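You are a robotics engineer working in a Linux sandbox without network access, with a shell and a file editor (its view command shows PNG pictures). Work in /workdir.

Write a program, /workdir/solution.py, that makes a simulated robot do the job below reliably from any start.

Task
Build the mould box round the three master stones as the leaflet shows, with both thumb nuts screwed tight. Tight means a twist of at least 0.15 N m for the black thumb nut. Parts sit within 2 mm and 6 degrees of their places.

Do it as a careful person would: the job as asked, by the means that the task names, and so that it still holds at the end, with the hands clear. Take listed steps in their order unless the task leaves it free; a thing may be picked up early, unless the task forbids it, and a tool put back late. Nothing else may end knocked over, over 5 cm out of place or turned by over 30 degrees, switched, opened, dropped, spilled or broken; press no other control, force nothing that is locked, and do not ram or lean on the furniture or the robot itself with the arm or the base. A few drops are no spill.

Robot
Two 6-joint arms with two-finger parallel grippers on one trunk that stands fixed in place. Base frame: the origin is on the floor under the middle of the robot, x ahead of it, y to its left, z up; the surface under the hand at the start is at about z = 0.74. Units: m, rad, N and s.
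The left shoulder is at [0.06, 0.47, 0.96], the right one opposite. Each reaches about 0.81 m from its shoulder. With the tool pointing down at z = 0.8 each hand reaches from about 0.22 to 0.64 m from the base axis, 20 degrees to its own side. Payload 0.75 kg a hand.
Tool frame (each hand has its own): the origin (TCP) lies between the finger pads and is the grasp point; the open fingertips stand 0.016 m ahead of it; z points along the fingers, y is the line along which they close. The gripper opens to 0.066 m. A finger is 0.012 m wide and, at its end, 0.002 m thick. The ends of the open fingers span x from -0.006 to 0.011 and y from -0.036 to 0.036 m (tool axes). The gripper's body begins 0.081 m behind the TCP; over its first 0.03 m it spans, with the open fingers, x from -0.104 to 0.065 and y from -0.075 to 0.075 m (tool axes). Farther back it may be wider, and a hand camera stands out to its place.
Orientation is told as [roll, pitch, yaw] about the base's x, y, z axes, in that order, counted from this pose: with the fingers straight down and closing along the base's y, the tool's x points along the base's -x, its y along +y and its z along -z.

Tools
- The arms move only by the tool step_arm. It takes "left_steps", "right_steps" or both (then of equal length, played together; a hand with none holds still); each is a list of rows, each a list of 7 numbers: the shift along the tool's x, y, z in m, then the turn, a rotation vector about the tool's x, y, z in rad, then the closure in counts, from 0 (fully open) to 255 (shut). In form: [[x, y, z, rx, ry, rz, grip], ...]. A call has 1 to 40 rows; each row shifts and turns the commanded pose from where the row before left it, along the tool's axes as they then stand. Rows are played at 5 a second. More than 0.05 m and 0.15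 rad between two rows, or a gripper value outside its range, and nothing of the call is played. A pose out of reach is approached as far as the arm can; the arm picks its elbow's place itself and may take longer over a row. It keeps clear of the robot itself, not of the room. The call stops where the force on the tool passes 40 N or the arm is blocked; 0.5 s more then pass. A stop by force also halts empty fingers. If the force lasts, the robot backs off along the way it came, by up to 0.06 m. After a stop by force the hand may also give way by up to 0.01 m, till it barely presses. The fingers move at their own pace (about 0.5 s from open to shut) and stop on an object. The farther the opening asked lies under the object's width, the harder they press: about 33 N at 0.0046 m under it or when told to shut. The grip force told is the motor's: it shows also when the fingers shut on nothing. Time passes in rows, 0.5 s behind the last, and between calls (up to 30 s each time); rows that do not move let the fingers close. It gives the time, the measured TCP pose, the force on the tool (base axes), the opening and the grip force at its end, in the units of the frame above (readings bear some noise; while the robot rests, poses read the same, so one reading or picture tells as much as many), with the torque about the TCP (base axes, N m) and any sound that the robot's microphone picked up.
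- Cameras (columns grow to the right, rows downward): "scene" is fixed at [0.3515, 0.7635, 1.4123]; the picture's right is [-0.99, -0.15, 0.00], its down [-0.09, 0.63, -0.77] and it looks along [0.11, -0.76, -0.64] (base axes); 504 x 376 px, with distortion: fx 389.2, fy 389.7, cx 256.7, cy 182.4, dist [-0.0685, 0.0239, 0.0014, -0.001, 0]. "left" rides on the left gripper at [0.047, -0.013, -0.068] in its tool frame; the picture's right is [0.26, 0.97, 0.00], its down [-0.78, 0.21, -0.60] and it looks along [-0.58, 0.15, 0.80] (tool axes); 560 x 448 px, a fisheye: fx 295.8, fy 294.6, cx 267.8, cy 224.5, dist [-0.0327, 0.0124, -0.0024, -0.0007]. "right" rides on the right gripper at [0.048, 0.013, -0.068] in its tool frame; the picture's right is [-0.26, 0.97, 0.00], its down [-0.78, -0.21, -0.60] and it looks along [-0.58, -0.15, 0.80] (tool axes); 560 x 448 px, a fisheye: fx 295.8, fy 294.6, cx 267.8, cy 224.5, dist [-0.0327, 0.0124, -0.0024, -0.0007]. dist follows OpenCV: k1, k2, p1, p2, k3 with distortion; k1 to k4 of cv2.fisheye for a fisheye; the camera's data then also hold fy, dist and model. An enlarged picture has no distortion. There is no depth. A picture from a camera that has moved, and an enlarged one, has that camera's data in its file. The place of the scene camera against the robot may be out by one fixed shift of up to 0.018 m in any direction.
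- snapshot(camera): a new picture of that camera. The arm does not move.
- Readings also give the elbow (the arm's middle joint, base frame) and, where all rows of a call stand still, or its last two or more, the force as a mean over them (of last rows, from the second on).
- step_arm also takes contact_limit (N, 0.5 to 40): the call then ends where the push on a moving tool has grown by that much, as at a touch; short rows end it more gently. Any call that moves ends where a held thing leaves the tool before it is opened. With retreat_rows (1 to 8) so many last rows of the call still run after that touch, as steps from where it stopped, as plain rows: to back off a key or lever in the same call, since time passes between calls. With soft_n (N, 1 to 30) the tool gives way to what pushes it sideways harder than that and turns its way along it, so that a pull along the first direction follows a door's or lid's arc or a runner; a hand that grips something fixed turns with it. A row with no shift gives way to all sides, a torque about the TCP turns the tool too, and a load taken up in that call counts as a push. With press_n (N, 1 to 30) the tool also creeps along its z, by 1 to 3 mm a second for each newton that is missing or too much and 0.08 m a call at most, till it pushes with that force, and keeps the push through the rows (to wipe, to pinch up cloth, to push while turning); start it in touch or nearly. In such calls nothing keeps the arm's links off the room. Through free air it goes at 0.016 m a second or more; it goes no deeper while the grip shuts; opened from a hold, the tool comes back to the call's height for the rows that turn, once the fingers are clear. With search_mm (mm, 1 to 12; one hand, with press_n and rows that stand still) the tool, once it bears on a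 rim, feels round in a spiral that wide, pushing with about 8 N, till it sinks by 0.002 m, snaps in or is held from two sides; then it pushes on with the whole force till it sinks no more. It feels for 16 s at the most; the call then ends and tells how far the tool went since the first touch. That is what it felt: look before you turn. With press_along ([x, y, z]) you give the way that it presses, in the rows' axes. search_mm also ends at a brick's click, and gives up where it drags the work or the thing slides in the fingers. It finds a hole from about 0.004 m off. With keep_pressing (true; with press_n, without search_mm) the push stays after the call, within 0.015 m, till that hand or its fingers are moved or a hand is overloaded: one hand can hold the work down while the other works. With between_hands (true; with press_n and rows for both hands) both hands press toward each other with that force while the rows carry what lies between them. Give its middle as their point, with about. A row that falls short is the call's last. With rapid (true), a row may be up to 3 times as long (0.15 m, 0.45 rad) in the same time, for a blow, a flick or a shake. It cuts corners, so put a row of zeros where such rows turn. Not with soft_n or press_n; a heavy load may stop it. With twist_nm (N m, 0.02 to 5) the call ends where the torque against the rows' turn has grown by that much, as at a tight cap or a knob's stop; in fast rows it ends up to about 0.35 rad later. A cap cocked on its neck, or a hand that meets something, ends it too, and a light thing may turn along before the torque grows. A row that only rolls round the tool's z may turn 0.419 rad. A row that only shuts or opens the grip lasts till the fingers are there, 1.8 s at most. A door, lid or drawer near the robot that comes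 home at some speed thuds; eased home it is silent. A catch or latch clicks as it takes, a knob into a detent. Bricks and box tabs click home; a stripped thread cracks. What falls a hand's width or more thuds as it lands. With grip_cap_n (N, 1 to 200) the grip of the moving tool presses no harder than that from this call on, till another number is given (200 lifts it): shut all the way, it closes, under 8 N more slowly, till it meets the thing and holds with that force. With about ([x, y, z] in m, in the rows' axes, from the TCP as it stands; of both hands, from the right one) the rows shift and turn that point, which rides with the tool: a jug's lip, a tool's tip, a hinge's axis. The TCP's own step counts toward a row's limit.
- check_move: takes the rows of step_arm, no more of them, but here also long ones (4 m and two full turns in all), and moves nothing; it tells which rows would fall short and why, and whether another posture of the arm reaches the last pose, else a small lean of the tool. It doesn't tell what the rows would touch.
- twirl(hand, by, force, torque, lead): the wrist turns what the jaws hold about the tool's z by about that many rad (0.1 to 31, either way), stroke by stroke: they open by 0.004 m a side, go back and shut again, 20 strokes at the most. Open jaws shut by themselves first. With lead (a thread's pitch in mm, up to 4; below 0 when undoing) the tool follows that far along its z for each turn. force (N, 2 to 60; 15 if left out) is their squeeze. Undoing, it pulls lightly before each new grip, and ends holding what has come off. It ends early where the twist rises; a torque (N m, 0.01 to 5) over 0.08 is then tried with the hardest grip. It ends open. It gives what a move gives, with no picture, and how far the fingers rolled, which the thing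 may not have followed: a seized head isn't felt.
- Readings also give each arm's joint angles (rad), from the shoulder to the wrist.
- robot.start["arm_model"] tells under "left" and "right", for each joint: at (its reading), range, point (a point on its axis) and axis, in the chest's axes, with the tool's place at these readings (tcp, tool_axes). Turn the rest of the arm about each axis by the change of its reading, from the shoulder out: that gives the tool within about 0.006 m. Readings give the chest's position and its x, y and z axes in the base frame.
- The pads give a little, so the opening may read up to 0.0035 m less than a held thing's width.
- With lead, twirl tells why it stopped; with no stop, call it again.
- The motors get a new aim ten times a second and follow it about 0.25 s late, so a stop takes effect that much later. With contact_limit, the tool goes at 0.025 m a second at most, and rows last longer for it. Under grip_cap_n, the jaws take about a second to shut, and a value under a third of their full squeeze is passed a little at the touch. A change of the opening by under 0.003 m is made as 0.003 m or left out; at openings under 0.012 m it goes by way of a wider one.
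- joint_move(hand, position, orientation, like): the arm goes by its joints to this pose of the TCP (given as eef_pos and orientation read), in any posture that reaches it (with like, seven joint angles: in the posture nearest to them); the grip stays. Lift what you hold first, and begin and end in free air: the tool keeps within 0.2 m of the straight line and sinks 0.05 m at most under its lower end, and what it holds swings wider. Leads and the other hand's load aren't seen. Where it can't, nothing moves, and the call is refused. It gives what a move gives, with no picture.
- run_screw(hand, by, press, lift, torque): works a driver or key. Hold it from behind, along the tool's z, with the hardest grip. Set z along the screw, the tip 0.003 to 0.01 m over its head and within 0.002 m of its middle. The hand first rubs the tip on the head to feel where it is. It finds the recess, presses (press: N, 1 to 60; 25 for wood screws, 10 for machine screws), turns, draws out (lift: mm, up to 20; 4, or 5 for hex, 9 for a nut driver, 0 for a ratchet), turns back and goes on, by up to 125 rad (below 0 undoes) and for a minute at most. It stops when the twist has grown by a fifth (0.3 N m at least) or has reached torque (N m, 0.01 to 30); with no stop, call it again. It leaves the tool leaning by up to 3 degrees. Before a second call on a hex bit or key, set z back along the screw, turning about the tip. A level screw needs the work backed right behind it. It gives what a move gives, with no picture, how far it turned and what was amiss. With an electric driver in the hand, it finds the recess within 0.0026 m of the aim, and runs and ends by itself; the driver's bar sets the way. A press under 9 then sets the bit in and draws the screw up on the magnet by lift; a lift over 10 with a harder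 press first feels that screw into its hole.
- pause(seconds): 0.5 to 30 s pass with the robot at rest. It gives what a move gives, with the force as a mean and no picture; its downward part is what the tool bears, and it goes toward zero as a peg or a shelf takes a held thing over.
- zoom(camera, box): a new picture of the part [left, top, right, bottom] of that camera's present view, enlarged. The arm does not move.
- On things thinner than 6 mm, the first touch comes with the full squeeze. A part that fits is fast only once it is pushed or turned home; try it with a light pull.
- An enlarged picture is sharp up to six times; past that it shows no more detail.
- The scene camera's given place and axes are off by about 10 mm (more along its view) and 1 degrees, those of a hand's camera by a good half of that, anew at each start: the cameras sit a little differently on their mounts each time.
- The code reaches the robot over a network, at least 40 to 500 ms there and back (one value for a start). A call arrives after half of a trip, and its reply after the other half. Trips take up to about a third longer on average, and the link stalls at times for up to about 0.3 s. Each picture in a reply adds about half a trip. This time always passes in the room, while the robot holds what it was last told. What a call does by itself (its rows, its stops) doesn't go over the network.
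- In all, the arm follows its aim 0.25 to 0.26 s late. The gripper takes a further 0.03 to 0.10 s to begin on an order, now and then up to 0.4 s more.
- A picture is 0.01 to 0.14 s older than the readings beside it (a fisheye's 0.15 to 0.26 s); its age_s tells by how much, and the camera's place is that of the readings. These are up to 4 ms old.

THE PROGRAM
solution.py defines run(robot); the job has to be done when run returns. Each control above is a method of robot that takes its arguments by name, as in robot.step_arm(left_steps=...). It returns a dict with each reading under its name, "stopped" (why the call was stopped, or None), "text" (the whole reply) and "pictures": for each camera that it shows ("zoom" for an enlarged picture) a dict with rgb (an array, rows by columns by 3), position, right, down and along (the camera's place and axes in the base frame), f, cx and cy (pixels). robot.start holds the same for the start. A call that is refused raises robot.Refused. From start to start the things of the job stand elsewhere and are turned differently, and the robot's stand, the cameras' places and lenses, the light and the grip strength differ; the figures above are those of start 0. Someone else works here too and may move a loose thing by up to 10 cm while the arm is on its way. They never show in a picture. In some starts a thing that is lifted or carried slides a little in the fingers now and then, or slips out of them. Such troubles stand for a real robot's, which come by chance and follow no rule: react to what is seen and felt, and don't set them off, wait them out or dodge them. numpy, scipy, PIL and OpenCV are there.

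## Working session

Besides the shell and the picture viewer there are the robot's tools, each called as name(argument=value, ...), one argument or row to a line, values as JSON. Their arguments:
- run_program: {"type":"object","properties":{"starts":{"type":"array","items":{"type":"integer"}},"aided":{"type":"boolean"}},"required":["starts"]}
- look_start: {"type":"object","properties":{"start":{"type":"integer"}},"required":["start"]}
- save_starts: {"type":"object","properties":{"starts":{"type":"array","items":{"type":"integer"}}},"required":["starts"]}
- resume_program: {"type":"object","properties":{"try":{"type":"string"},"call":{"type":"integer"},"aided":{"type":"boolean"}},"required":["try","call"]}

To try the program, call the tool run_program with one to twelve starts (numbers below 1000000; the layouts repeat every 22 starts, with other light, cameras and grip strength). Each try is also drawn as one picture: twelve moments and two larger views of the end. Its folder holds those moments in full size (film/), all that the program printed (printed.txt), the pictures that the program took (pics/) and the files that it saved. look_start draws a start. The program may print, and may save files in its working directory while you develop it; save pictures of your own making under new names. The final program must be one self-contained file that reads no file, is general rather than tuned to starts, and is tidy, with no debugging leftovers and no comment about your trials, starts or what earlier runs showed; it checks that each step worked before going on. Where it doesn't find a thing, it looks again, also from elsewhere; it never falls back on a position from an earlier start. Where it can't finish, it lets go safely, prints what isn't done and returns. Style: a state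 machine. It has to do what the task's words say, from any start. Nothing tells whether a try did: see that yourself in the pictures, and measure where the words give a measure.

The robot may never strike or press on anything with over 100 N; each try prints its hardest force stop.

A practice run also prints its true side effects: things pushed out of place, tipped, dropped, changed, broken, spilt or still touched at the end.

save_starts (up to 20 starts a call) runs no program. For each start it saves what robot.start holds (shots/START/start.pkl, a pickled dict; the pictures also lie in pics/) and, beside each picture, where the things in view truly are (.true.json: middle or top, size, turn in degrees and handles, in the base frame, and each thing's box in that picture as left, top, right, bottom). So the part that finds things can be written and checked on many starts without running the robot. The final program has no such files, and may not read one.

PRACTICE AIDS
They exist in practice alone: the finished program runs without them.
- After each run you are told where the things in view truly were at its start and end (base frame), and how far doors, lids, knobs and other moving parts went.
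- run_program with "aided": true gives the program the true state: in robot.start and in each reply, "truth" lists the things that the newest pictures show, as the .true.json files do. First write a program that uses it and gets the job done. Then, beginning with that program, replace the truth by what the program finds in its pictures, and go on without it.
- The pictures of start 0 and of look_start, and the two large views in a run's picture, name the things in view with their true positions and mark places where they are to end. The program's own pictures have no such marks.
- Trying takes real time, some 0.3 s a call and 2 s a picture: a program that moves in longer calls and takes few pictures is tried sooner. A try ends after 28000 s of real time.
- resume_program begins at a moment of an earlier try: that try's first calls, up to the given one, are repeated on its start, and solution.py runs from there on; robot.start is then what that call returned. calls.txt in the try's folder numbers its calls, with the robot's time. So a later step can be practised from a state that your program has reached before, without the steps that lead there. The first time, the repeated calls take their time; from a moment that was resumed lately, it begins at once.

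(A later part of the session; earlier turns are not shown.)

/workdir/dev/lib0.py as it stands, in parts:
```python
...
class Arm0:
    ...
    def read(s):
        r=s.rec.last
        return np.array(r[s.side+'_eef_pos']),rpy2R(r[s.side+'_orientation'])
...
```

run_program(
  starts=[20,21,76,77,78,79,80,81,82,83,84,85],
  aided=false,
)

```text
start 20: the program ran to its end; ended at 1820 s after 913 calls; force stops 0; side effects: none; picture: runs/033_start20/film.png
truly, at the start (base frame, m): oval master stone middle [0.322, -0.083, 0.758], turned -101.0 degrees; orange sprue cone middle [0.36, 0.338, 0.768], turned 80.0 degrees; round master stone middle [0.575, -0.444, 0.757], turned 75.0 degrees; orange sprue cone middle [0.329, 0.108, 0.768], turned -61.0 degrees; small master stone middle [0.353, -0.346, 0.758], turned -108.0 degrees; orange sprue cone middle [0.402, 0.379, 0.748], turned 16.0 degrees; long white wall middle [0.443, 0.164, 0.774], turned 0.0 degrees; long white wall middle [0.443, 0.209, 0.774], turned 0.0 degrees; teal cross wall middle [0.503, -0.246, 0.771], turned 0.0 degrees; teal cross wall middle [0.503, -0.293, 0.771], turned 0.0 degrees; teal cross wall middle [0.503, -0.34, 0.771], turned 0.0 degrees; teal cross wall middle [0.503, -0.387, 0.771], turned 0.0 degrees; black thumb nut middle [0.417, 0.255, 0.757], turned 76.0 degrees; black thumb nut middle [0.302, 0.336, 0.757], turned -118.0 degrees; mould box base middle [0.463, -0.041, 0.785], turned -90.0 degrees; casting work board middle [0.443, -0.041, 0.754], turned -90.0 degrees
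truly, at the end (base frame, m): oval master stone middle [0.461, 0.044, 0.768], turned -88.0 degrees; orange sprue cone middle [0.461, 0.043, 0.782], turned 2.0 degrees; round master stone middle [0.462, -0.039, 0.768], turned -165.0 degrees; orange sprue cone middle [0.462, -0.12, 0.782], turned -111.0 degrees; small master stone middle [0.462, -0.12, 0.768], turned -91.0 degrees; orange sprue cone middle [0.462, -0.039, 0.782], turned -62.0 degrees; long white wall middle [0.518, -0.038, 0.784], turned -90.0 degrees; long white wall middle [0.405, -0.039, 0.784], turned -90.0 degrees; teal cross wall middle [0.461, 0.002, 0.786], turned 0.0 degrees; teal cross wall middle [0.461, 0.085, 0.786], turned 0.0 degrees; teal cross wall middle [0.463, -0.161, 0.786], turned 0.0 degrees; teal cross wall middle [0.462, -0.079, 0.786], turned 0.0 degrees; black thumb nut middle [0.46, 0.096, 0.817], turned 0.0 degrees; black thumb nut middle [0.463, -0.173, 0.817], turned 155.0 degrees
The mould box is built and both nuts are tight.

start 21: the program ran to its end; ended at 1556 s after 914 calls; force stops 0; side effects: none; picture: runs/033_start21/film.png
truly, at the start (base frame, m): oval master stone middle [0.286, -0.218, 0.756], turned -166.0 degrees; orange sprue cone middle [0.301, 0.247, 0.768], turned 127.0 degrees; round master stone middle [0.302, -0.326, 0.758], turned 116.0 degrees; orange sprue cone middle [0.517, 0.357, 0.768], turned 26.0 degrees; small master stone middle [0.346, -0.091, 0.758], turned 4.0 degrees; orange sprue cone middle [0.577, 0.339, 0.768], turned -137.0 degrees; long white wall middle [0.443, 0.164, 0.774], turned 0.0 degrees; long white wall middle [0.443, 0.209, 0.774], turned 0.0 degrees; teal cross wall middle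 [0.503, -0.246, 0.771], turned 0.0 degrees; teal cross wall middle [0.503, -0.293, 0.771], turned 0.0 degrees; teal cross wall middle [0.503, -0.34, 0.771], turned 0.0 degrees; teal cross wall middle [0.503, -0.387, 0.771], turned 0.0 degrees; black thumb nut middle [0.478, 0.257, 0.757], turned 27.0 degrees; black thumb nut middle [0.342, -0.007, 0.757], turned -126.0 degrees; mould box base middle [0.463, -0.041, 0.785], turned -90.0 degrees; casting work board middle [0.443, -0.041, 0.754], turned -90.0 degrees
truly, at the end (base frame, m): oval master stone middle [0.465, 0.042, 0.768], turned 91.0 degrees; orange sprue cone middle [0.464, -0.122, 0.782], turned -164.0 degrees; round master stone middle [0.464, -0.04, 0.768], turned 45.0 degrees; orange sprue cone middle [0.464, -0.04, 0.782], turned -55.0 degrees; small master stone middle [0.464, -0.122, 0.768], turned 90.0 degrees; orange sprue cone middle [0.464, 0.042, 0.782], turned -177.0 degrees; long white wall middle [0.52, -0.04, 0.784], turned -90.0 degrees; long white wall middle [0.408, -0.039, 0.784], turned -90.0 degrees; teal cross wall middle [0.464, 0.001, 0.786], turned 0.0 degrees; teal cross wall middle [0.465, 0.083, 0.786], turned 0.0 degrees; teal cross wall middle [0.464, -0.081, 0.786], turned 0.0 degrees; teal cross wall middle [0.464, -0.163, 0.786], turned 0.0 degrees; black thumb nut middle [0.465, 0.095, 0.817], turned -34.0 degrees; black thumb nut middle [0.464, -0.174, 0.817], turned 162.0 degrees
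The mould box is built and both nuts are tight.

start 76: the program ran to its end; ended at 2290 s after 1273 calls; force stops 0; side effects: none; picture: runs/033_start76/film.png
truly, at the start (base frame, m): oval master stone middle [0.358, -0.381, 0.758], turned -86.0 degrees; orange sprue cone middle [0.419, 0.303, 0.768], turned 68.0 degrees; round master stone middle [0.306, -0.497, 0.757], turned -21.0 degrees; orange sprue cone middle [0.46, 0.268, 0.768], turned 103.0 degrees; small master stone middle [0.587, -0.047, 0.758], turned -5.0 degrees; orange sprue cone middle [0.603, 0.079, 0.759], turned 83.0 degrees; long white wall middle [0.443, 0.114, 0.774], turned 0.0 degrees; long white wall middle [0.443, 0.159, 0.774], turned 0.0 degrees; teal cross wall middle [0.503, -0.296, 0.771], turned 0.0 degrees; teal cross wall middle [0.503, -0.343, 0.771], turned 0.0 degrees; teal cross wall middle [0.503, -0.39, 0.771], turned 0.0 degrees; teal cross wall middle [0.503, -0.437, 0.771], turned 0.0 degrees; black thumb nut middle [0.587, 0.278, 0.757], turned -38.0 degrees; black thumb nut middle [0.465, 0.211, 0.757], turned -75.0 degrees; casting work board middle [0.443, -0.091, 0.754], turned -90.0 degrees; mould box base middle [0.463, -0.091, 0.785], turned -90.0 degrees
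truly, at the end (base frame, m): oval master stone middle [0.462, -0.017, 0.768], turned 91.0 degrees; orange sprue cone middle [0.465, -0.181, 0.782], turned -114.0 degrees; round master stone middle [0.463, -0.099, 0.768], turned 99.0 degrees; orange sprue cone middle [0.463, -0.099, 0.782], turned 34.0 degrees; small master stone middle [0.465, -0.181, 0.768], turned -89.0 degrees; orange sprue cone middle [0.462, -0.017, 0.782], turned 54.0 degrees; long white wall middle [0.519, -0.098, 0.784], turned -89.0 degrees; long white wall middle [0.407, -0.1, 0.784], turned -89.0 degrees; teal cross wall middle [0.46, 0.024, 0.786], turned 1.0 degrees; teal cross wall middle [0.462, -0.058, 0.786], turned 1.0 degrees; teal cross wall middle [0.463, -0.14, 0.787], turned 1.0 degrees; teal cross wall middle [0.465, -0.222, 0.786], turned 1.0 degrees; black thumb nut middle [0.461, 0.036, 0.817], turned -134.0 degrees; black thumb nut middle [0.466, -0.233, 0.817], turned 164.0 degrees; mould box base middle [0.463, -0.099, 0.785], turned -89.0 degrees; casting work board middle [0.443, -0.091, 0.754], turned -90.0 degrees
Setback: the left arm was stopped
Setback: the right arm was stopped
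The mould box is built and both nuts are tight.

start 77: the program ran to its end; ended at 1712 s after 903 calls; force stops 0; side effects: none; picture: runs/033_start77/film.png
truly, at the start (base frame, m): oval master stone middle [0.32, -0.214, 0.758], turned -113.0 degrees; orange sprue cone middle [0.359, 0.289, 0.768], turned 134.0 degrees; round master stone middle [0.371, -0.363, 0.758], turned -71.0 degrees; orange sprue cone middle [0.47, 0.395, 0.768], turned -34.0 degrees; small master stone middle [0.457, -0.395, 0.757], turned 35.0 degrees; orange sprue cone middle [0.578, 0.073, 0.768], turned 56.0 degrees; long white wall middle [0.443, 0.214, 0.774], turned 0.0 degrees; long white wall middle [0.443, 0.259, 0.774], turned 0.0 degrees; teal cross wall middle [0.503, -0.196, 0.771], turned 0.0 degrees; teal cross wall middle [0.503, -0.243, 0.771], turned 0.0 degrees; teal cross wall middle [0.503, -0.29, 0.771], turned 0.0 degrees; teal cross wall middle [0.503, -0.337, 0.771], turned 0.0 degrees; black thumb nut middle [0.521, 0.374, 0.757], turned -106.0 degrees; black thumb nut middle [0.535, 0.294, 0.757], turned -93.0 degrees; mould box base middle [0.463, 0.009, 0.785], turned -90.0 degrees; casting work board middle [0.443, 0.009, 0.754], turned -90.0 degrees
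truly, at the end (base frame, m): oval master stone middle [0.464, 0.094, 0.768], turned 89.0 degrees; orange sprue cone middle [0.464, 0.012, 0.782], turned -175.0 degrees; round master stone middle [0.464, 0.012, 0.768], turned -102.0 degrees; orange sprue cone middle [0.464, 0.094, 0.782], turned -41.0 degrees; small master stone middle [0.464, -0.071, 0.768], turned 91.0 degrees; orange sprue cone middle [0.464, -0.071, 0.782], turned 47.0 degrees; long white wall middle [0.408, 0.011, 0.784], turned -90.0 degrees; long white wall middle [0.52, 0.012, 0.784], turned 90.0 degrees; teal cross wall middle [0.464, 0.053, 0.786], turned 0.0 degrees; teal cross wall middle [0.464, -0.03, 0.786], turned 0.0 degrees; teal cross wall middle [0.464, 0.134, 0.786], turned 0.0 degrees; teal cross wall middle [0.464, -0.112, 0.786], turned 0.0 degrees; black thumb nut middle [0.464, -0.123, 0.817], turned -83.0 degrees; black thumb nut middle [0.463, 0.146, 0.817], turned -90.0 degrees
The mould box is built and both nuts are tight.

start 78: the program ran to its end; ended at 1884 s after 944 calls; force stops 0; side effects: none; picture: runs/033_start78/film.png
truly, at the start (base frame, m): oval master stone middle [0.314, -0.255, 0.758], turned -98.0 degrees; orange sprue cone middle [0.344, -0.015, 0.768], turned -6.0 degrees; round master stone middle [0.308, -0.431, 0.758], turned 14.0 degrees; orange sprue cone middle [0.585, 0.064, 0.768], turned 136.0 degrees; small master stone middle [0.289, -0.15, 0.757], turned -46.0 degrees; orange sprue cone middle [0.288, 0.068, 0.759], turned 130.0 degrees; long white wall middle [0.443, 0.114, 0.774], turned 0.0 degrees; long white wall middle [0.443, 0.159, 0.774], turned 0.0 degrees; teal cross wall middle [0.503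, -0.296, 0.771], turned 0.0 degrees; teal cross wall middle [0.503, -0.343, 0.771], turned 0.0 degrees; teal cross wall middle [0.503, -0.39, 0.771], turned 0.0 degrees; teal cross wall middle [0.503, -0.437, 0.771], turned 0.0 degrees; black thumb nut middle [0.287, 0.263, 0.755], turned 158.0 degrees; black thumb nut middle [0.452, 0.295, 0.757], turned 104.0 degrees; mould box base middle [0.463, -0.091, 0.785], turned -90.0 degrees; casting work board middle [0.443, -0.091, 0.754], turned -90.0 degrees
truly, at the end (base frame, m): oval master stone middle [0.46, -0.011, 0.768], turned -90.0 degrees; orange sprue cone middle [0.461, -0.175, 0.782], turned -35.0 degrees; round master stone middle [0.461, -0.093, 0.768], turned 136.0 degrees; orange sprue cone middle [0.46, -0.011, 0.782], turned 77.0 degrees; small master stone middle [0.461, -0.175, 0.768], turned 90.0 degrees; orange sprue cone middle [0.461, -0.093, 0.782], turned 100.0 degrees; long white wall middle [0.516, -0.093, 0.784], turned -89.0 degrees; long white wall middle [0.404, -0.094, 0.784], turned -89.0 degrees; teal cross wall middle [0.459, 0.03, 0.786], turned 0.0 degrees; teal cross wall middle [0.461, -0.217, 0.786], turned 1.0 degrees; teal cross wall middle [0.46, -0.135, 0.786], turned 1.0 degrees; teal cross wall middle [0.46, -0.053, 0.786], turned 0.0 degrees; black thumb nut middle [0.459, 0.041, 0.817], turned -93.0 degrees; black thumb nut middle [0.462, -0.228, 0.817], turned -76.0 degrees; mould box base middle [0.46, -0.093, 0.785], turned -89.0 degrees
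Setback: the right arm was stopped
The mould box is built and both nuts are tight.

start 79: the program ran to its end; ended at 2265 s after 1085 calls; force stops 0; side effects: none; picture: runs/033_start79/film.png
truly, at the start (base frame, m): oval master stone middle [0.347, -0.323, 0.758], turned 163.0 degrees; orange sprue cone middle [0.278, -0.037, 0.752], turned 89.0 degrees; round master stone middle [0.478, -0.494, 0.757], turned 22.0 degrees; orange sprue cone middle [0.314, 0.329, 0.748], turned -138.0 degrees; small master stone middle [0.284, -0.181, 0.756], turned 53.0 degrees; orange sprue cone middle [0.378, 0.315, 0.759], turned -76.0 degrees; long white wall middle [0.443, 0.114, 0.774], turned 0.0 degrees; long white wall middle [0.443, 0.159, 0.774], turned 0.0 degrees; teal cross wall middle [0.503, -0.296, 0.771], turned 0.0 degrees; teal cross wall middle [0.503, -0.343, 0.771], turned 0.0 degrees; teal cross wall middle [0.503, -0.39, 0.771], turned 0.0 degrees; teal cross wall middle [0.503, -0.437, 0.771], turned 0.0 degrees; black thumb nut middle [0.299, 0.234, 0.757], turned -87.0 degrees; black thumb nut middle [0.435, 0.285, 0.757], turned 166.0 degrees; mould box base middle [0.463, -0.091, 0.785], turned -90.0 degrees; casting work board middle [0.443, -0.091, 0.754], turned -90.0 degrees
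truly, at the end (base frame, m): oval master stone middle [0.463, -0.008, 0.768], turned 89.0 degrees; round master stone middle [0.462, -0.091, 0.768], turned 150.0 degrees; orange sprue cone middle [0.462, -0.091, 0.782], turned 143.0 degrees; orange sprue cone middle [0.463, -0.008, 0.782], turned -68.0 degrees; long white wall middle [0.518, -0.09, 0.784], turned -90.0 degrees; long white wall middle [0.406, -0.09, 0.784], turned -90.0 degrees; teal cross wall middle [0.462, 0.033, 0.786], turned 0.0 degrees; teal cross wall middle [0.462, -0.132, 0.786], turned 0.0 degrees; teal cross wall middle [0.462, -0.049, 0.786], turned 0.0 degrees; black thumb nut middle [0.462, 0.044, 0.817], turned 177.0 degrees; mould box base middle [0.462, -0.091, 0.785], turned -90.0 degrees
The mould box is built and both nuts are tight.

start 80: the program ran to its end; ended at 1989 s after 942 calls; force stops 0; side effects: none; picture: runs/033_start80/film.png
truly, at the start (base frame, m): oval master stone middle [0.48, -0.49, 0.758], turned 100.0 degrees; orange sprue cone middle [0.326, 0.08, 0.768], turned 144.0 degrees; round master stone middle [0.341, -0.377, 0.758], turned -101.0 degrees; orange sprue cone middle [0.403, 0.195, 0.768], turned 100.0 degrees; small master stone middle [0.335, -0.058, 0.758], turned -8.0 degrees; orange sprue cone middle [0.508, 0.199, 0.768], turned -134.0 degrees; long white wall middle [0.443, 0.114, 0.774], turned 0.0 degrees; long white wall middle [0.443, 0.159, 0.774], turned 0.0 degrees; teal cross wall middle [0.503, -0.296, 0.771], turned 0.0 degrees; teal cross wall middle [0.503, -0.343, 0.771], turned 0.0 degrees; teal cross wall middle [0.503, -0.39, 0.771], turned 0.0 degrees; teal cross wall middle [0.503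, -0.437, 0.771], turned 0.0 degrees; black thumb nut middle [0.378, 0.261, 0.757], turned -109.0 degrees; black thumb nut middle [0.578, 0.268, 0.757], turned 122.0 degrees; mould box base middle [0.463, -0.091, 0.785], turned -90.0 degrees; casting work board middle [0.443, -0.091, 0.754], turned -90.0 degrees
truly, at the end (base frame, m): oval master stone middle [0.46, -0.011, 0.768], turned 90.0 degrees; orange sprue cone middle [0.459, -0.175, 0.782], turned 104.0 degrees; round master stone middle [0.459, -0.094, 0.768], turned -11.0 degrees; orange sprue cone middle [0.459, -0.094, 0.782], turned 130.0 degrees; small master stone middle [0.459, -0.176, 0.768], turned -91.0 degrees; orange sprue cone middle [0.46, -0.011, 0.782], turned -153.0 degrees; long white wall middle [0.403, -0.094, 0.784], turned -90.0 degrees; long white wall middle [0.515, -0.094, 0.784], turned -90.0 degrees; teal cross wall middle [0.459, 0.03, 0.786], turned 0.0 degrees; teal cross wall middle [0.459, -0.217, 0.786], turned 0.0 degrees; teal cross wall middle [0.459, -0.052, 0.786], turned 0.0 degrees; teal cross wall middle [0.459, -0.135, 0.786], turned 0.0 degrees; black thumb nut middle [0.459, -0.228, 0.817], turned 40.0 degrees; black thumb nut middle [0.46, 0.041, 0.817], turned 17.0 degrees; mould box base middle [0.459, -0.094, 0.785], turned -90.0 degrees
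The mould box is built and both nuts are tight.

start 81: the program ran to its end; ended at 1917 s after 950 calls; force stops 0; side effects: none; picture: runs/033_start81/film.png
truly, at the start (base frame, m): oval master stone middle [0.49, -0.402, 0.756], turned 65.0 degrees; orange sprue cone middle [0.614, 0.17, 0.748], turned 51.0 degrees; round master stone middle [0.327, -0.379, 0.758], turned -23.0 degrees; orange sprue cone middle [0.433, 0.3, 0.768], turned -20.0 degrees; small master stone middle [0.323, -0.088, 0.758], turned -174.0 degrees; orange sprue cone middle [0.372, 0.292, 0.768], turned -51.0 degrees; long white wall middle [0.443, 0.214, 0.774], turned 0.0 degrees; long white wall middle [0.443, 0.259, 0.774], turned 0.0 degrees; teal cross wall middle [0.503, -0.196, 0.771], turned 0.0 degrees; teal cross wall middle [0.503, -0.243, 0.771], turned 0.0 degrees; teal cross wall middle [0.503, -0.29, 0.771], turned 0.0 degrees; teal cross wall middle [0.503, -0.337, 0.771], turned 0.0 degrees; black thumb nut middle [0.496, 0.414, 0.755], turned 109.0 degrees; black thumb nut middle [0.302, 0.39, 0.757], turned 10.0 degrees; mould box base middle [0.463, 0.009, 0.785], turned -90.0 degrees; casting work board middle [0.443, 0.009, 0.754], turned -90.0 degrees
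truly, at the end (base frame, m): oval master stone middle [0.46, 0.099, 0.768], turned -88.0 degrees; orange sprue cone middle [0.463, -0.065, 0.782], turned 101.0 degrees; round master stone middle [0.462, 0.017, 0.768], turned 89.0 degrees; orange sprue cone middle [0.46, 0.099, 0.782], turned -39.0 degrees; small master stone middle [0.463, -0.065, 0.768], turned 90.0 degrees; orange sprue cone middle [0.462, 0.017, 0.782], turned -11.0 degrees; long white wall middle [0.518, 0.018, 0.784], turned -89.0 degrees; long white wall middle [0.406, 0.017, 0.784], turned -89.0 degrees; teal cross wall middle [0.461, 0.058, 0.786], turned 1.0 degrees; teal cross wall middle [0.463, -0.024, 0.786], turned 1.0 degrees; teal cross wall middle [0.465, -0.105, 0.786], turned 1.0 degrees; teal cross wall middle [0.459, 0.14, 0.786], turned 1.0 degrees; black thumb nut middle [0.465, -0.117, 0.817], turned -75.0 degrees; black thumb nut middle [0.458, 0.152, 0.817], turned -50.0 degrees
The mould box is built and both nuts are tight.

start 82: the program ran to its end; ended at 2193 s after 1133 calls; force stops 0; side effects: none; picture: runs/033_start82/film.png
truly, at the start (base frame, m): oval master stone middle [0.457, -0.395, 0.758], turned -101.0 degrees; orange sprue cone middle [0.538, 0.235, 0.768], turned 37.0 degrees; round master stone middle [0.4, -0.515, 0.758], turned -147.0 degrees; orange sprue cone middle [0.546, 0.193, 0.768], turned -144.0 degrees; small master stone middle [0.427, -0.31, 0.758], turned 161.0 degrees; orange sprue cone middle [0.453, -0.013, 0.768], turned -41.0 degrees; long white wall middle [0.543, 0.064, 0.774], turned 0.0 degrees; long white wall middle [0.543, 0.109, 0.774], turned 0.0 degrees; teal cross wall middle [0.603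, -0.346, 0.771], turned 0.0 degrees; teal cross wall middle [0.603, -0.393, 0.771], turned 0.0 degrees; teal cross wall middle [0.603, -0.44, 0.771], turned 0.0 degrees; teal cross wall middle [0.603, -0.487, 0.771], turned 0.0 degrees; black thumb nut middle [0.478, 0.236, 0.757], turned -47.0 degrees; black thumb nut middle [0.387, -0.127, 0.755], turned 143.0 degrees; casting work board middle [0.543, -0.141, 0.754], turned -90.0 degrees; mould box base middle [0.563, -0.141, 0.785], turned -90.0 degrees
truly, at the end (base frame, m): oval master stone middle [0.533, -0.051, 0.768], turned -92.0 degrees; orange sprue cone middle [0.53, -0.133, 0.782], turned 145.0 degrees; round master stone middle [0.53, -0.133, 0.768], turned -39.0 degrees; orange sprue cone middle [0.533, -0.051, 0.782], turned 179.0 degrees; small master stone middle [0.527, -0.215, 0.768], turned 87.0 degrees; orange sprue cone middle [0.527, -0.215, 0.782], turned -63.0 degrees; long white wall middle [0.586, -0.134, 0.784], turned 88.0 degrees; long white wall middle [0.474, -0.131, 0.784], turned -92.0 degrees; teal cross wall middle [0.534, -0.01, 0.786], turned -2.0 degrees; teal cross wall middle [0.531, -0.092, 0.786], turned -2.0 degrees; teal cross wall middle [0.526, -0.255, 0.786], turned -2.0 degrees; teal cross wall middle [0.528, -0.173, 0.786], turned -2.0 degrees; black thumb nut middle [0.535, 0.002, 0.817], turned -24.0 degrees; black thumb nut middle [0.525, -0.267, 0.817], turned 45.0 degrees
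Setback: the left arm was stopped
Setback: the left arm was stopped
The mould box is built and both nuts are tight.

start 83: the program ran to its end; ended at 2105 s after 1070 calls; force stops 0; side effects: none; picture: runs/033_start83/film.png
truly, at the start (base frame, m): oval master stone middle [0.458, -0.281, 0.758], turned -86.0 degrees; orange sprue cone middle [0.534, 0.394, 0.768], turned -18.0 degrees; round master stone middle [0.418, -0.069, 0.758], turned 67.0 degrees; orange sprue cone middle [0.7, 0.333, 0.759], turned -165.0 degrees; small master stone middle [0.429, 0.112, 0.758], turned 29.0 degrees; orange sprue cone middle [0.692, 0.126, 0.768], turned 124.0 degrees; long white wall middle [0.543, 0.214, 0.774], turned 0.0 degrees; long white wall middle [0.543, 0.259, 0.774], turned 0.0 degrees; teal cross wall middle [0.603, -0.196, 0.771], turned 0.0 degrees; teal cross wall middle [0.603, -0.243, 0.771], turned 0.0 degrees; teal cross wall middle [0.603, -0.29, 0.771], turned 0.0 degrees; teal cross wall middle [0.603, -0.337, 0.771], turned 0.0 degrees; black thumb nut middle [0.477, 0.395, 0.757], turned 109.0 degrees; black thumb nut middle [0.387, 0.341, 0.755], turned -128.0 degrees; casting work board middle [0.543, 0.009, 0.754], turned -90.0 degrees; mould box base middle [0.563, 0.009, 0.785], turned -90.0 degrees
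truly, at the end (base frame, m): oval master stone middle [0.542, 0.11, 0.768], turned 90.0 degrees; orange sprue cone middle [0.542, 0.11, 0.782], turned -17.0 degrees; round master stone middle [0.542, 0.028, 0.768], turned 57.0 degrees; orange sprue cone middle [0.542, 0.028, 0.782], turned 166.0 degrees; small master stone middle [0.542, -0.054, 0.768], turned -89.0 degrees; orange sprue cone middle [0.542, -0.054, 0.782], turned 94.0 degrees; long white wall middle [0.486, 0.027, 0.784], turned -90.0 degrees; long white wall middle [0.598, 0.028, 0.784], turned -90.0 degrees; teal cross wall middle [0.541, 0.151, 0.786], turned 0.0 degrees; teal cross wall middle [0.541, 0.069, 0.786], turned 0.0 degrees; teal cross wall middle [0.542, -0.013, 0.786], turned 0.0 degrees; teal cross wall middle [0.543, -0.095, 0.786], turned 0.0 degrees; black thumb nut middle [0.542, 0.162, 0.817], turned 86.0 degrees; black thumb nut middle [0.542, -0.107, 0.817], turned 166.0 degrees
The mould box is built and both nuts are tight.

start 84: the program ran to its end; ended at 2018 s after 1100 calls; force stops 0; side effects: none; picture: runs/033_start84/film.png
truly, at the start (base frame, m): oval master stone middle [0.395, -0.264, 0.758], turned -102.0 degrees; orange sprue cone middle [0.407, 0.186, 0.768], turned -160.0 degrees; round master stone middle [0.473, -0.421, 0.758], turned -90.0 degrees; orange sprue cone middle [0.689, 0.152, 0.768], turned -14.0 degrees; small master stone middle [0.399, -0.039, 0.758], turned 177.0 degrees; orange sprue cone middle [0.609, 0.233, 0.768], turned 112.0 degrees; long white wall middle [0.543, 0.064, 0.774], turned 0.0 degrees; long white wall middle [0.543, 0.109, 0.774], turned 0.0 degrees; teal cross wall middle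 [0.603, -0.346, 0.771], turned 0.0 degrees; teal cross wall middle [0.603, -0.393, 0.771], turned 0.0 degrees; teal cross wall middle [0.603, -0.44, 0.771], turned 0.0 degrees; teal cross wall middle [0.603, -0.487, 0.771], turned 0.0 degrees; black thumb nut middle [0.532, 0.24, 0.757], turned -156.0 degrees; black thumb nut middle [0.512, 0.152, 0.757], turned 106.0 degrees; mould box base middle [0.563, -0.141, 0.785], turned -90.0 degrees; casting work board middle [0.543, -0.141, 0.754], turned -90.0 degrees
truly, at the end (base frame, m): oval master stone middle [0.529, -0.053, 0.768], turned -90.0 degrees; orange sprue cone middle [0.528, -0.135, 0.782], turned -101.0 degrees; round master stone middle [0.528, -0.135, 0.768], turned -12.0 degrees; orange sprue cone middle [0.529, -0.053, 0.782], turned 14.0 degrees; small master stone middle [0.527, -0.217, 0.768], turned 89.0 degrees; orange sprue cone middle [0.526, -0.217, 0.782], turned -143.0 degrees; long white wall middle [0.471, -0.134, 0.784], turned -91.0 degrees; long white wall middle [0.584, -0.135, 0.784], turned -91.0 degrees; teal cross wall middle [0.529, -0.012, 0.786], turned -1.0 degrees; teal cross wall middle [0.528, -0.093, 0.786], turned -1.0 degrees; teal cross wall middle [0.526, -0.257, 0.787], turned -1.0 degrees; teal cross wall middle [0.527, -0.175, 0.786], turned -1.0 degrees; black thumb nut middle [0.526, -0.269, 0.817], turned 165.0 degrees; black thumb nut middle [0.53, 0.0, 0.817], turned 82.0 degrees; mould box base middle [0.528, -0.135, 0.785], turned -91.0 degrees
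The mould box is built and both nuts are tight.

start 85: the program ran to its end; ended at 1769 s after 1021 calls; force stops 0; side effects: none; picture: runs/033_start85/film.png
truly, at the start (base frame, m): oval master stone middle [0.344, -0.234, 0.758], turned -71.0 degrees; orange sprue cone middle [0.412, 0.323, 0.768], turned -16.0 degrees; round master stone middle [0.416, -0.376, 0.758], turned -148.0 degrees; orange sprue cone middle [0.564, 0.431, 0.748], turned 14.0 degrees; small master stone middle [0.36, -0.111, 0.758], turned 111.0 degrees; orange sprue cone middle [0.609, 0.289, 0.768], turned -132.0 degrees; long white wall middle [0.493, 0.214, 0.774], turned 0.0 degrees; long white wall middle [0.493, 0.259, 0.774], turned 0.0 degrees; teal cross wall middle [0.553, -0.196, 0.771], turned 0.0 degrees; teal cross wall middle [0.553, -0.243, 0.771], turned 0.0 degrees; teal cross wall middle [0.553, -0.29, 0.771], turned 0.0 degrees; teal cross wall middle [0.553, -0.337, 0.771], turned 0.0 degrees; black thumb nut middle [0.469, 0.388, 0.757], turned -23.0 degrees; black thumb nut middle [0.51, 0.293, 0.757], turned 102.0 degrees; mould box base middle [0.513, 0.009, 0.785], turned -90.0 degrees; casting work board middle [0.493, 0.009, 0.754], turned -90.0 degrees
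truly, at the end (base frame, m): oval master stone middle [0.512, 0.088, 0.768], turned 90.0 degrees; orange sprue cone middle [0.513, 0.088, 0.782], turned -87.0 degrees; round master stone middle [0.511, 0.006, 0.768], turned -59.0 degrees; orange sprue cone middle [0.511, -0.076, 0.782], turned -98.0 degrees; small master stone middle [0.511, -0.076, 0.768], turned 90.0 degrees; orange sprue cone middle [0.511, 0.006, 0.782], turned -122.0 degrees; long white wall middle [0.568, 0.006, 0.784], turned -91.0 degrees; long white wall middle [0.455, 0.007, 0.784], turned -90.0 degrees; teal cross wall middle [0.512, 0.047, 0.786], turned 0.0 degrees; teal cross wall middle [0.512, 0.129, 0.786], turned -1.0 degrees; teal cross wall middle [0.511, -0.035, 0.786], turned -1.0 degrees; teal cross wall middle [0.511, -0.116, 0.786], turned -1.0 degrees; black thumb nut middle [0.511, -0.128, 0.817], turned 156.0 degrees; black thumb nut middle [0.513, 0.141, 0.817], turned 52.0 degrees
The mould box is built and both nuts are tight.
```

```bash
cd /workdir; cmp solution.py /tmp/final_A.py && echo "solution.py unchanged"; ls runs/033_start79 runs/033_start79/film; head -5 runs/033_start76/calls.txt | cut -c1-300; for s in 76 78 82; do echo == $s; grep -n -i "stop\|left the\|joint_move" runs/033_start$s/calls.txt | cut -c1-260; done
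```

```text
solution.py unchanged
runs/033_start79:
calls.txt
film
film.png
pics
printed.txt
solution.py

runs/033_start79/film:
00_0s.png
01_47s.png
02_94s.png
03_186s.png
04_317s.png
05_517s.png
06_767s.png
07_943s.png
08_1166s.png
09_1511s.png
10_1861s.png
11_2265s.png
1 0.8 s joint_move
2 4.7 s step_arm
3 5.5 s joint_move
4 7.7 s step_arm
5 7.8 s snapshot
== 76
1:1 0.8 s joint_move
3:3 5.5 s joint_move
7:7 9.2 s joint_move
11:11 13.6 s joint_move
14:14 17.9 s joint_move
17:17 24.0 s joint_move
20:20 29.9 s joint_move
23:23 35.1 s joint_move
25:25 39.8 s joint_move
29:29 46.9 s joint_move
33:33 53.1 s joint_move
36:36 59.2 s joint_move
39:39 64.9 s joint_move
42:42 70.0 s joint_move
44:44 74.0 s joint_move
47:47 78.4 s joint_move
50:50 84.8 s joint_move
53:53 92.4 s joint_move
56:56 97.5 s joint_move
59:59 102.0 s joint_move
62:62 110.5 s joint_move
65:65 115.3 s joint_move
68:68 121.0 s joint_move
71:71 126.1 s joint_move
74:74 130.8 s joint_move
77:77 136.1 s joint_move
80:80 142.9 s joint_move
83:83 150.5 s joint_move
86:86 155.7 s joint_move
89:89 161.1 s joint_move
92:92 166.0 s joint_move
95:95 171.6 s joint_move
98:98 176.4 s joint_move
101:101 181.3 s joint_move
104:104 187.2 s joint_move
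107:107 192.4 s joint_move
110:110 195.8 s joint_move
113:113 201.2 s joint_move
115:115 208.0 s joint_move
118:118 214.9 s joint_move
120:120 221.4 s joint_move
123:123 228.0 s joint_move
126:126 233.6 s joint_move
129:129 240.7 s joint_move
132:132 245.9 s joint_move
135:135 251.9 s joint_move
138:138 258.0 s joint_move
141:141 262.8 s joint_move
144:144 267.3 s joint_move
147:147 273.9 s joint_move
150:150 279.6 s joint_move
153:153 285.9 s joint_move
156:156 292.6 s joint_move
159:159 296.1 s joint_move
162:162 301.2 s joint_move
165:165 305.9 s joint_move
168:168 310.8 s joint_move
171:171 314.2 s joint_move
174:174 319.5 s joint_move
177:177 324.3 s joint_move
180:180 327.9 s joint_move
183:183 332.6 s joint_move
185:185 338.7 s joint_move
188:188 344.9 s joint_move
191:191 350.5 s joint_move
194:194 354.2 s joint_move
197:197 358.1 s joint_move
200:200 361.6 s joint_move
203:203 367.2 s joint_move
206:206 373.5 s joint_move
209:209 378.8 s joint_move
211:211 385.4 s joint_move
214:214 392.0 s joint_move
216:216 398.3 s joint_move
219:219 405.5 s joint_move
222:222 411.6 s joint_move
225:225 416.3 s joint_move
228:228 421.6 s joint_move
231:231 426.9 s joint_move
234:234 431.2 s joint_move
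237:237 436.6 s joint_move
240:240 440.2 s joint_move
243:243 444.4 s joint_move
245:245 451.0 s joint_move
248:248 456.9 s joint_move
250:250 462.4 s joint_move
253:253 468.2 s joint_move
256:256 472.6 s joint_move
259:259 477.8 s joint_move
262:262 489.1 s joint_move
271:271 501.5 s joint_move
278:278 515.8 s joint_move
280:280 521.8 s joint_move
289:289 536.8 s joint_move
305:305 562.9 s joint_move
307:307 571.2 s joint_move
318:318 586.8 s joint_move
334:334 612.1 s joint_move
347:347 629.6 s joint_move
354:354 640.2 s joint_move
364:364 651.2 s joint_move
382:382 689.0 s joint_move
384:384 695.6 s joint_move
388:388 712.8 s joint_move
398:398 723.3 s joint_move
405:405 744.4 s joint_move
415:415 762.0 s joint_move
435:435 795.5 s joint_move
437:437 803.1 s joint_move
447:447 818.9 s joint_move
469:469 856.0 s joint_move
471:471 862.0 s joint_move
480:480 876.6 s joint_move
501:501 902.6 s joint_move
509:509 917.7 s joint_move
511:511 927.0 s joint_move
533:533 965.5 s joint_move
535:535 973.2 s joint_move
543:543 990.0 s joint_move
545:545 994.8 s joint_move
559:559 1019.0 s joint_move
561:561 1026.4 s joint_move
567:567 1036.9 s joint_move
570:570 1041.0 s joint_move
573:573 1048.6 s joint_move
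581:581 1062.7 s joint_move
583:583 1070.9 s joint_move
638:638 1164.9 s joint_move
640:640 1172.6 s joint_move
648:648 1186.8 s joint_move
650:650 1193.8 s joint_move
682:682 1237.4 s joint_move
684:684 1243.4 s joint_move
691:691 1257.5 s joint_move
694:694 1261.6 s joint_move
697:697 1266.9 s joint_move
705:705 1278.9 s joint_move
707:707 1283.9 s joint_move
737:737 1322.6 s joint_move
739:739 1328.8 s joint_move
747:747 1340.7 s joint_move
749:749 1346.1 s joint_move
779:779 1384.2 s joint_move
781:781 1390.1 s joint_move
789:789 1402.6 s joint_move
791:791 1407.9 s joint_move
824:824 1452.0 s joint_move
826:826 1458.3 s joint_move
835:835 1469.4 s joint_move
842:842 1483.3 s joint_move
851:851 1495.1 s joint_move
874:874 1524.6 s joint_move
876:876 1531.4 s joint_move
887:887 1549.0 s joint_move
908:908 1575.0 s joint_move
1084:1084 1922.4 s joint_move
1086:1086 1928.5 s joint_move
1272:1272 2283.4 s joint_move
== 78
1:1 0.9 s joint_move
3:3 6.2 s joint_move
7:7 11.3 s joint_move
11:11 16.5 s joint_move
14:14 21.5 s joint_move
17:17 28.8 s joint_move
20:20 35.1 s joint_move
23:23 41.0 s joint_move
25:25 46.0 s joint_move
29:29 54.1 s joint_move
33:33 61.2 s joint_move
36:36 68.5 s joint_move
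39:39 75.3 s joint_move
42:42 81.8 s joint_move
54:54 107.6 s joint_move
69:69 137.5 s joint_move
76:76 150.2 s joint_move
79:79 155.0 s joint_move
82:82 163.9 s joint_move
85:85 170.6 s joint_move
95:95 188.0 s joint_move
112:112 215.2 s joint_move
121:121 231.2 s joint_move
138:138 270.4 s joint_move
140:140 277.9 s joint_move
149:149 294.4 s joint_move
173:173 335.1 s joint_move
175:175 342.7 s joint_move
185:185 360.3 s joint_move
203:203 385.8 s joint_move
213:213 399.6 s joint_move
233:233 428.1 s joint_move
235:235 434.7 s joint_move
242:242 448.7 s joint_move
244:244 458.4 s joint_move
261:261 492.0 s joint_move
263:263 500.0 s joint_move
270:270 517.0 s joint_move
272:272 522.1 s joint_move
289:289 554.2 s joint_move
291:291 562.0 s joint_move
298:298 573.9 s joint_move
300:300 583.6 s joint_move
316:316 615.8 s joint_move
318:318 623.9 s joint_move
325:325 638.6 s joint_move
327:327 645.8 s joint_move
358:358 693.9 s joint_move
360:360 701.3 s joint_move
367:367 715.8 s joint_move
369:369 722.3 s joint_move
399:399 770.1 s joint_move
401:401 776.7 s joint_move
408:408 789.4 s joint_move
410:410 795.0 s joint_move
438:438 839.9 s joint_move
440:440 846.9 s joint_move
448:448 860.9 s joint_move
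450:450 865.6 s joint_move
481:481 912.0 s joint_move
483:483 918.0 s joint_move
492:492 931.8 s joint_move
499:499 946.9 s joint_move
508:508 963.3 s joint_move
535:535 1008.6 s joint_move
537:537 1015.6 s joint_move
546:546 1032.9 s joint_move
565:565 1058.1 s joint_move
567:567 1064.1 s joint_move
769:769 1493.4 s joint_move
771:771 1500.7 s joint_move
943:943 1878.9 s joint_move
== 82
1:1 1.0 s joint_move
3:3 6.5 s joint_move
7:7 11.7 s joint_move
11:11 17.9 s joint_move
14:14 23.3 s joint_move
17:17 31.1 s joint_move
20:20 37.7 s joint_move
23:23 43.7 s joint_move
25:25 50.1 s joint_move
29:29 57.5 s joint_move
33:33 63.3 s joint_move
36:36 70.3 s joint_move
39:39 76.6 s joint_move
42:42 83.0 s joint_move
53:53 103.1 s joint_move
68:68 130.6 s joint_move
79:79 153.9 s joint_move
97:97 190.0 s joint_move
108:108 208.8 s joint_move
122:122 232.7 s joint_move
135:135 257.6 s joint_move
138:138 270.7 s joint_move
140:140 277.2 s joint_move
149:149 293.3 s joint_move
157:157 319.3 s joint_move
167:167 339.9 s joint_move
186:186 367.6 s joint_move
188:188 376.0 s joint_move
198:198 396.6 s joint_move
221:221 436.0 s joint_move
231:231 451.0 s joint_move
254:254 487.0 s joint_move
261:261 500.6 s joint_move
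264:264 515.3 s joint_move
281:281 548.8 s joint_move
283:283 556.9 s joint_move
289:289 569.6 s joint_move
292:292 574.4 s joint_move
295:295 582.4 s joint_move
302:302 598.2 s joint_move
305:305 602.8 s joint_move
308:308 610.5 s joint_move
315:315 625.1 s joint_move
318:318 639.9 s joint_move
332:332 668.6 s joint_move
334:334 677.3 s joint_move
341:341 692.5 s joint_move
343:343 699.4 s joint_move
376:376 749.6 s joint_move
378:378 756.1 s joint_move
386:386 771.9 s joint_move
388:388 778.0 s joint_move
421:421 829.6 s joint_move
423:423 835.6 s joint_move
431:431 850.9 s joint_move
433:433 856.8 s joint_move
466:466 909.3 s joint_move
468:468 916.0 s joint_move
476:476 931.1 s joint_move
478:478 936.2 s joint_move
509:509 985.4 s joint_move
511:511 992.2 s joint_move
521:521 1008.3 s joint_move
541:541 1041.1 s joint_move
543:543 1049.0 s joint_move
553:553 1067.1 s joint_move
575:575 1101.5 s joint_move
766:766 1514.7 s joint_move
768:768 1521.7 s joint_move
1132:1132 2186.0 s joint_move
```

View /workdir/runs/033_start79/film.png

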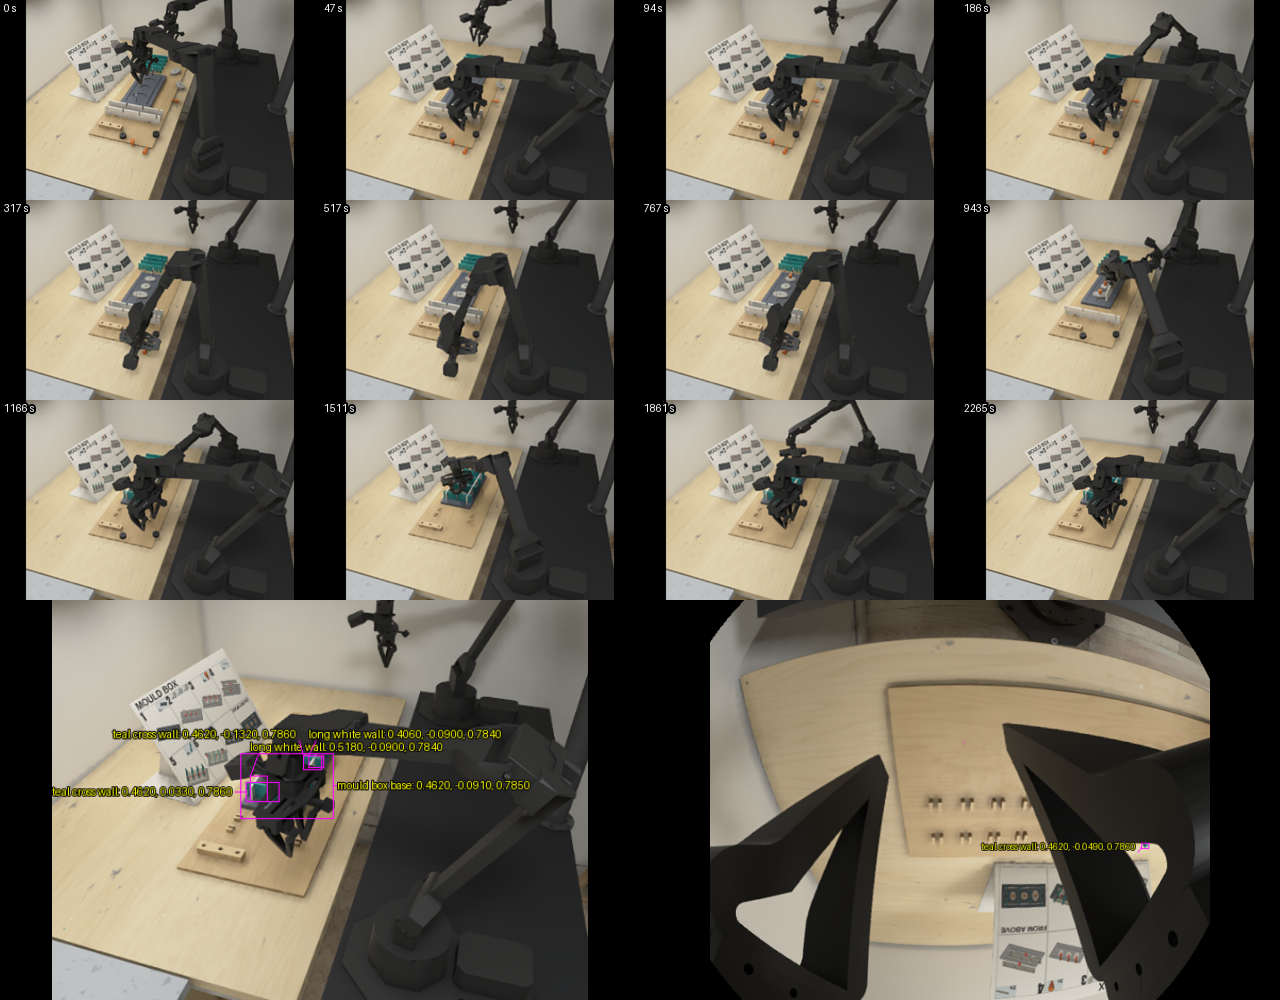

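```bash
cd /workdir; cat > /tmp/pp.py <<'E'
import glob,cv2,numpy as np,sys
def pics(run):
    calls=[l.split() for l in open(f'/workdir/runs/{run}/calls.txt')]
    pc=[(int(c[0]),float(c[1]),c[3]) for c in calls if c[3] in('snapshot','zoom')]
    fs=sorted(glob.glob(f'/workdir/runs/{run}/pics/*.png'),key=lambda f:int(f.split('/')[-1].split('_')[0]))
    return [(*c,f) for c,f in zip(pc,fs[-len(pc):])]
def tile(items,cols,f,scale=1):
    ims=[]
    for lab,p in items:
        im=cv2.resize(cv2.imread(p),(int(560*scale),int(448*scale)),interpolation=cv2.INTER_AREA); cv2.putText(im,lab,(4,18),0,0.55,(255,0,255),2); ims.append(im)
    while len(ims)%cols: ims.append(ims[0]*0)
    cv2.imwrite(f,np.vstack([np.hstack(ims[i:i+cols]) for i in range(0,len(ims),cols)]))
E
python - <<'E'
exec(open('/tmp/pp.py').read())
P=pics('033_start79')
z=[i for i,p in enumerate(P) if p[2]=='zoom'][-2:]
sel=[P[z[0]-1],P[z[0]],P[z[1]-1],P[z[1]]]
tile([('79 call %d %.0fs'%p[:2],p[3]) for p in sel],2,'/workdir/pics/m1.png')
items=[]
for run,stops in (('033_start76',(567,691)),('033_start78',(76,)),('033_start82',(289,302))):
    P=pics(run)
    for c in stops:
        b=[p for p in P if p[0]<c and p[2]=='snapshot'][-1:]; a=[p for p in P if p[0]>c and p[2]=='snapshot'][:2]
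        items+=[('%s call %d'%(run[4:],p[0]),p[3]) for p in b+a]
tile(items,3,'/workdir/pics/m2.png',0.75)
E
sed -n '560,572p;684,696p' runs/033_start76/calls.txt | tr '\n' ';'; echo; sed -n 69,82p runs/033_start78/calls.txt | tr '\n' ';'; echo; sed -n 283,308p runs/033_start82/calls.txt | tr '\n' ';'
```

```text
560 1025.6 s step_arm;561 1026.4 s joint_move;562 1030.0 s step_arm;563 1030.1 s snapshot;564 1032.5 s step_arm;565 1033.7 s step_arm;566 1036.1 s step_arm;567 1036.9 s joint_move;568 1038.1 s step_arm;569 1040.1 s step_arm;570 1041.0 s joint_move;571 1047.0 s step_arm;572 1047.1 s snapshot;684 1243.4 s joint_move;685 1249.3 s step_arm;686 1249.4 s snapshot;687 1251.8 s step_arm;688 1253.2 s step_arm;689 1254.4 s step_arm;690 1256.7 s step_arm;691 1257.5 s joint_move;692 1258.8 s step_arm;693 1260.8 s step_arm;694 1261.6 s joint_move;695 1265.2 s step_arm;696 1265.3 s snapshot;
69 137.5 s joint_move;70 141.1 s step_arm;71 141.4 s snapshot;72 142.6 s zoom;73 145.3 s step_arm;74 146.6 s step_arm;75 149.2 s step_arm;76 150.2 s joint_move;77 151.6 s step_arm;78 154.0 s step_arm;79 155.0 s joint_move;80 162.1 s step_arm;81 162.3 s snapshot;82 163.9 s joint_move;
283 556.9 s joint_move;284 561.0 s step_arm;285 561.3 s snapshot;286 564.0 s step_arm;287 565.5 s step_arm;288 568.5 s step_arm;289 569.6 s joint_move;290 571.0 s step_arm;291 573.2 s step_arm;292 574.4 s joint_move;293 580.2 s step_arm;294 580.5 s snapshot;295 582.4 s joint_move;296 588.1 s step_arm;297 588.4 s snapshot;298 591.1 s step_arm;299 592.8 s step_arm;300 594.5 s step_arm;301 597.0 s step_arm;302 598.2 s joint_move;303 599.5 s step_arm;304 601.8 s step_arm;305 602.8 s joint_move;306 608.3 s step_arm;307 608.6 s snapshot;308 610.5 s joint_move;
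```

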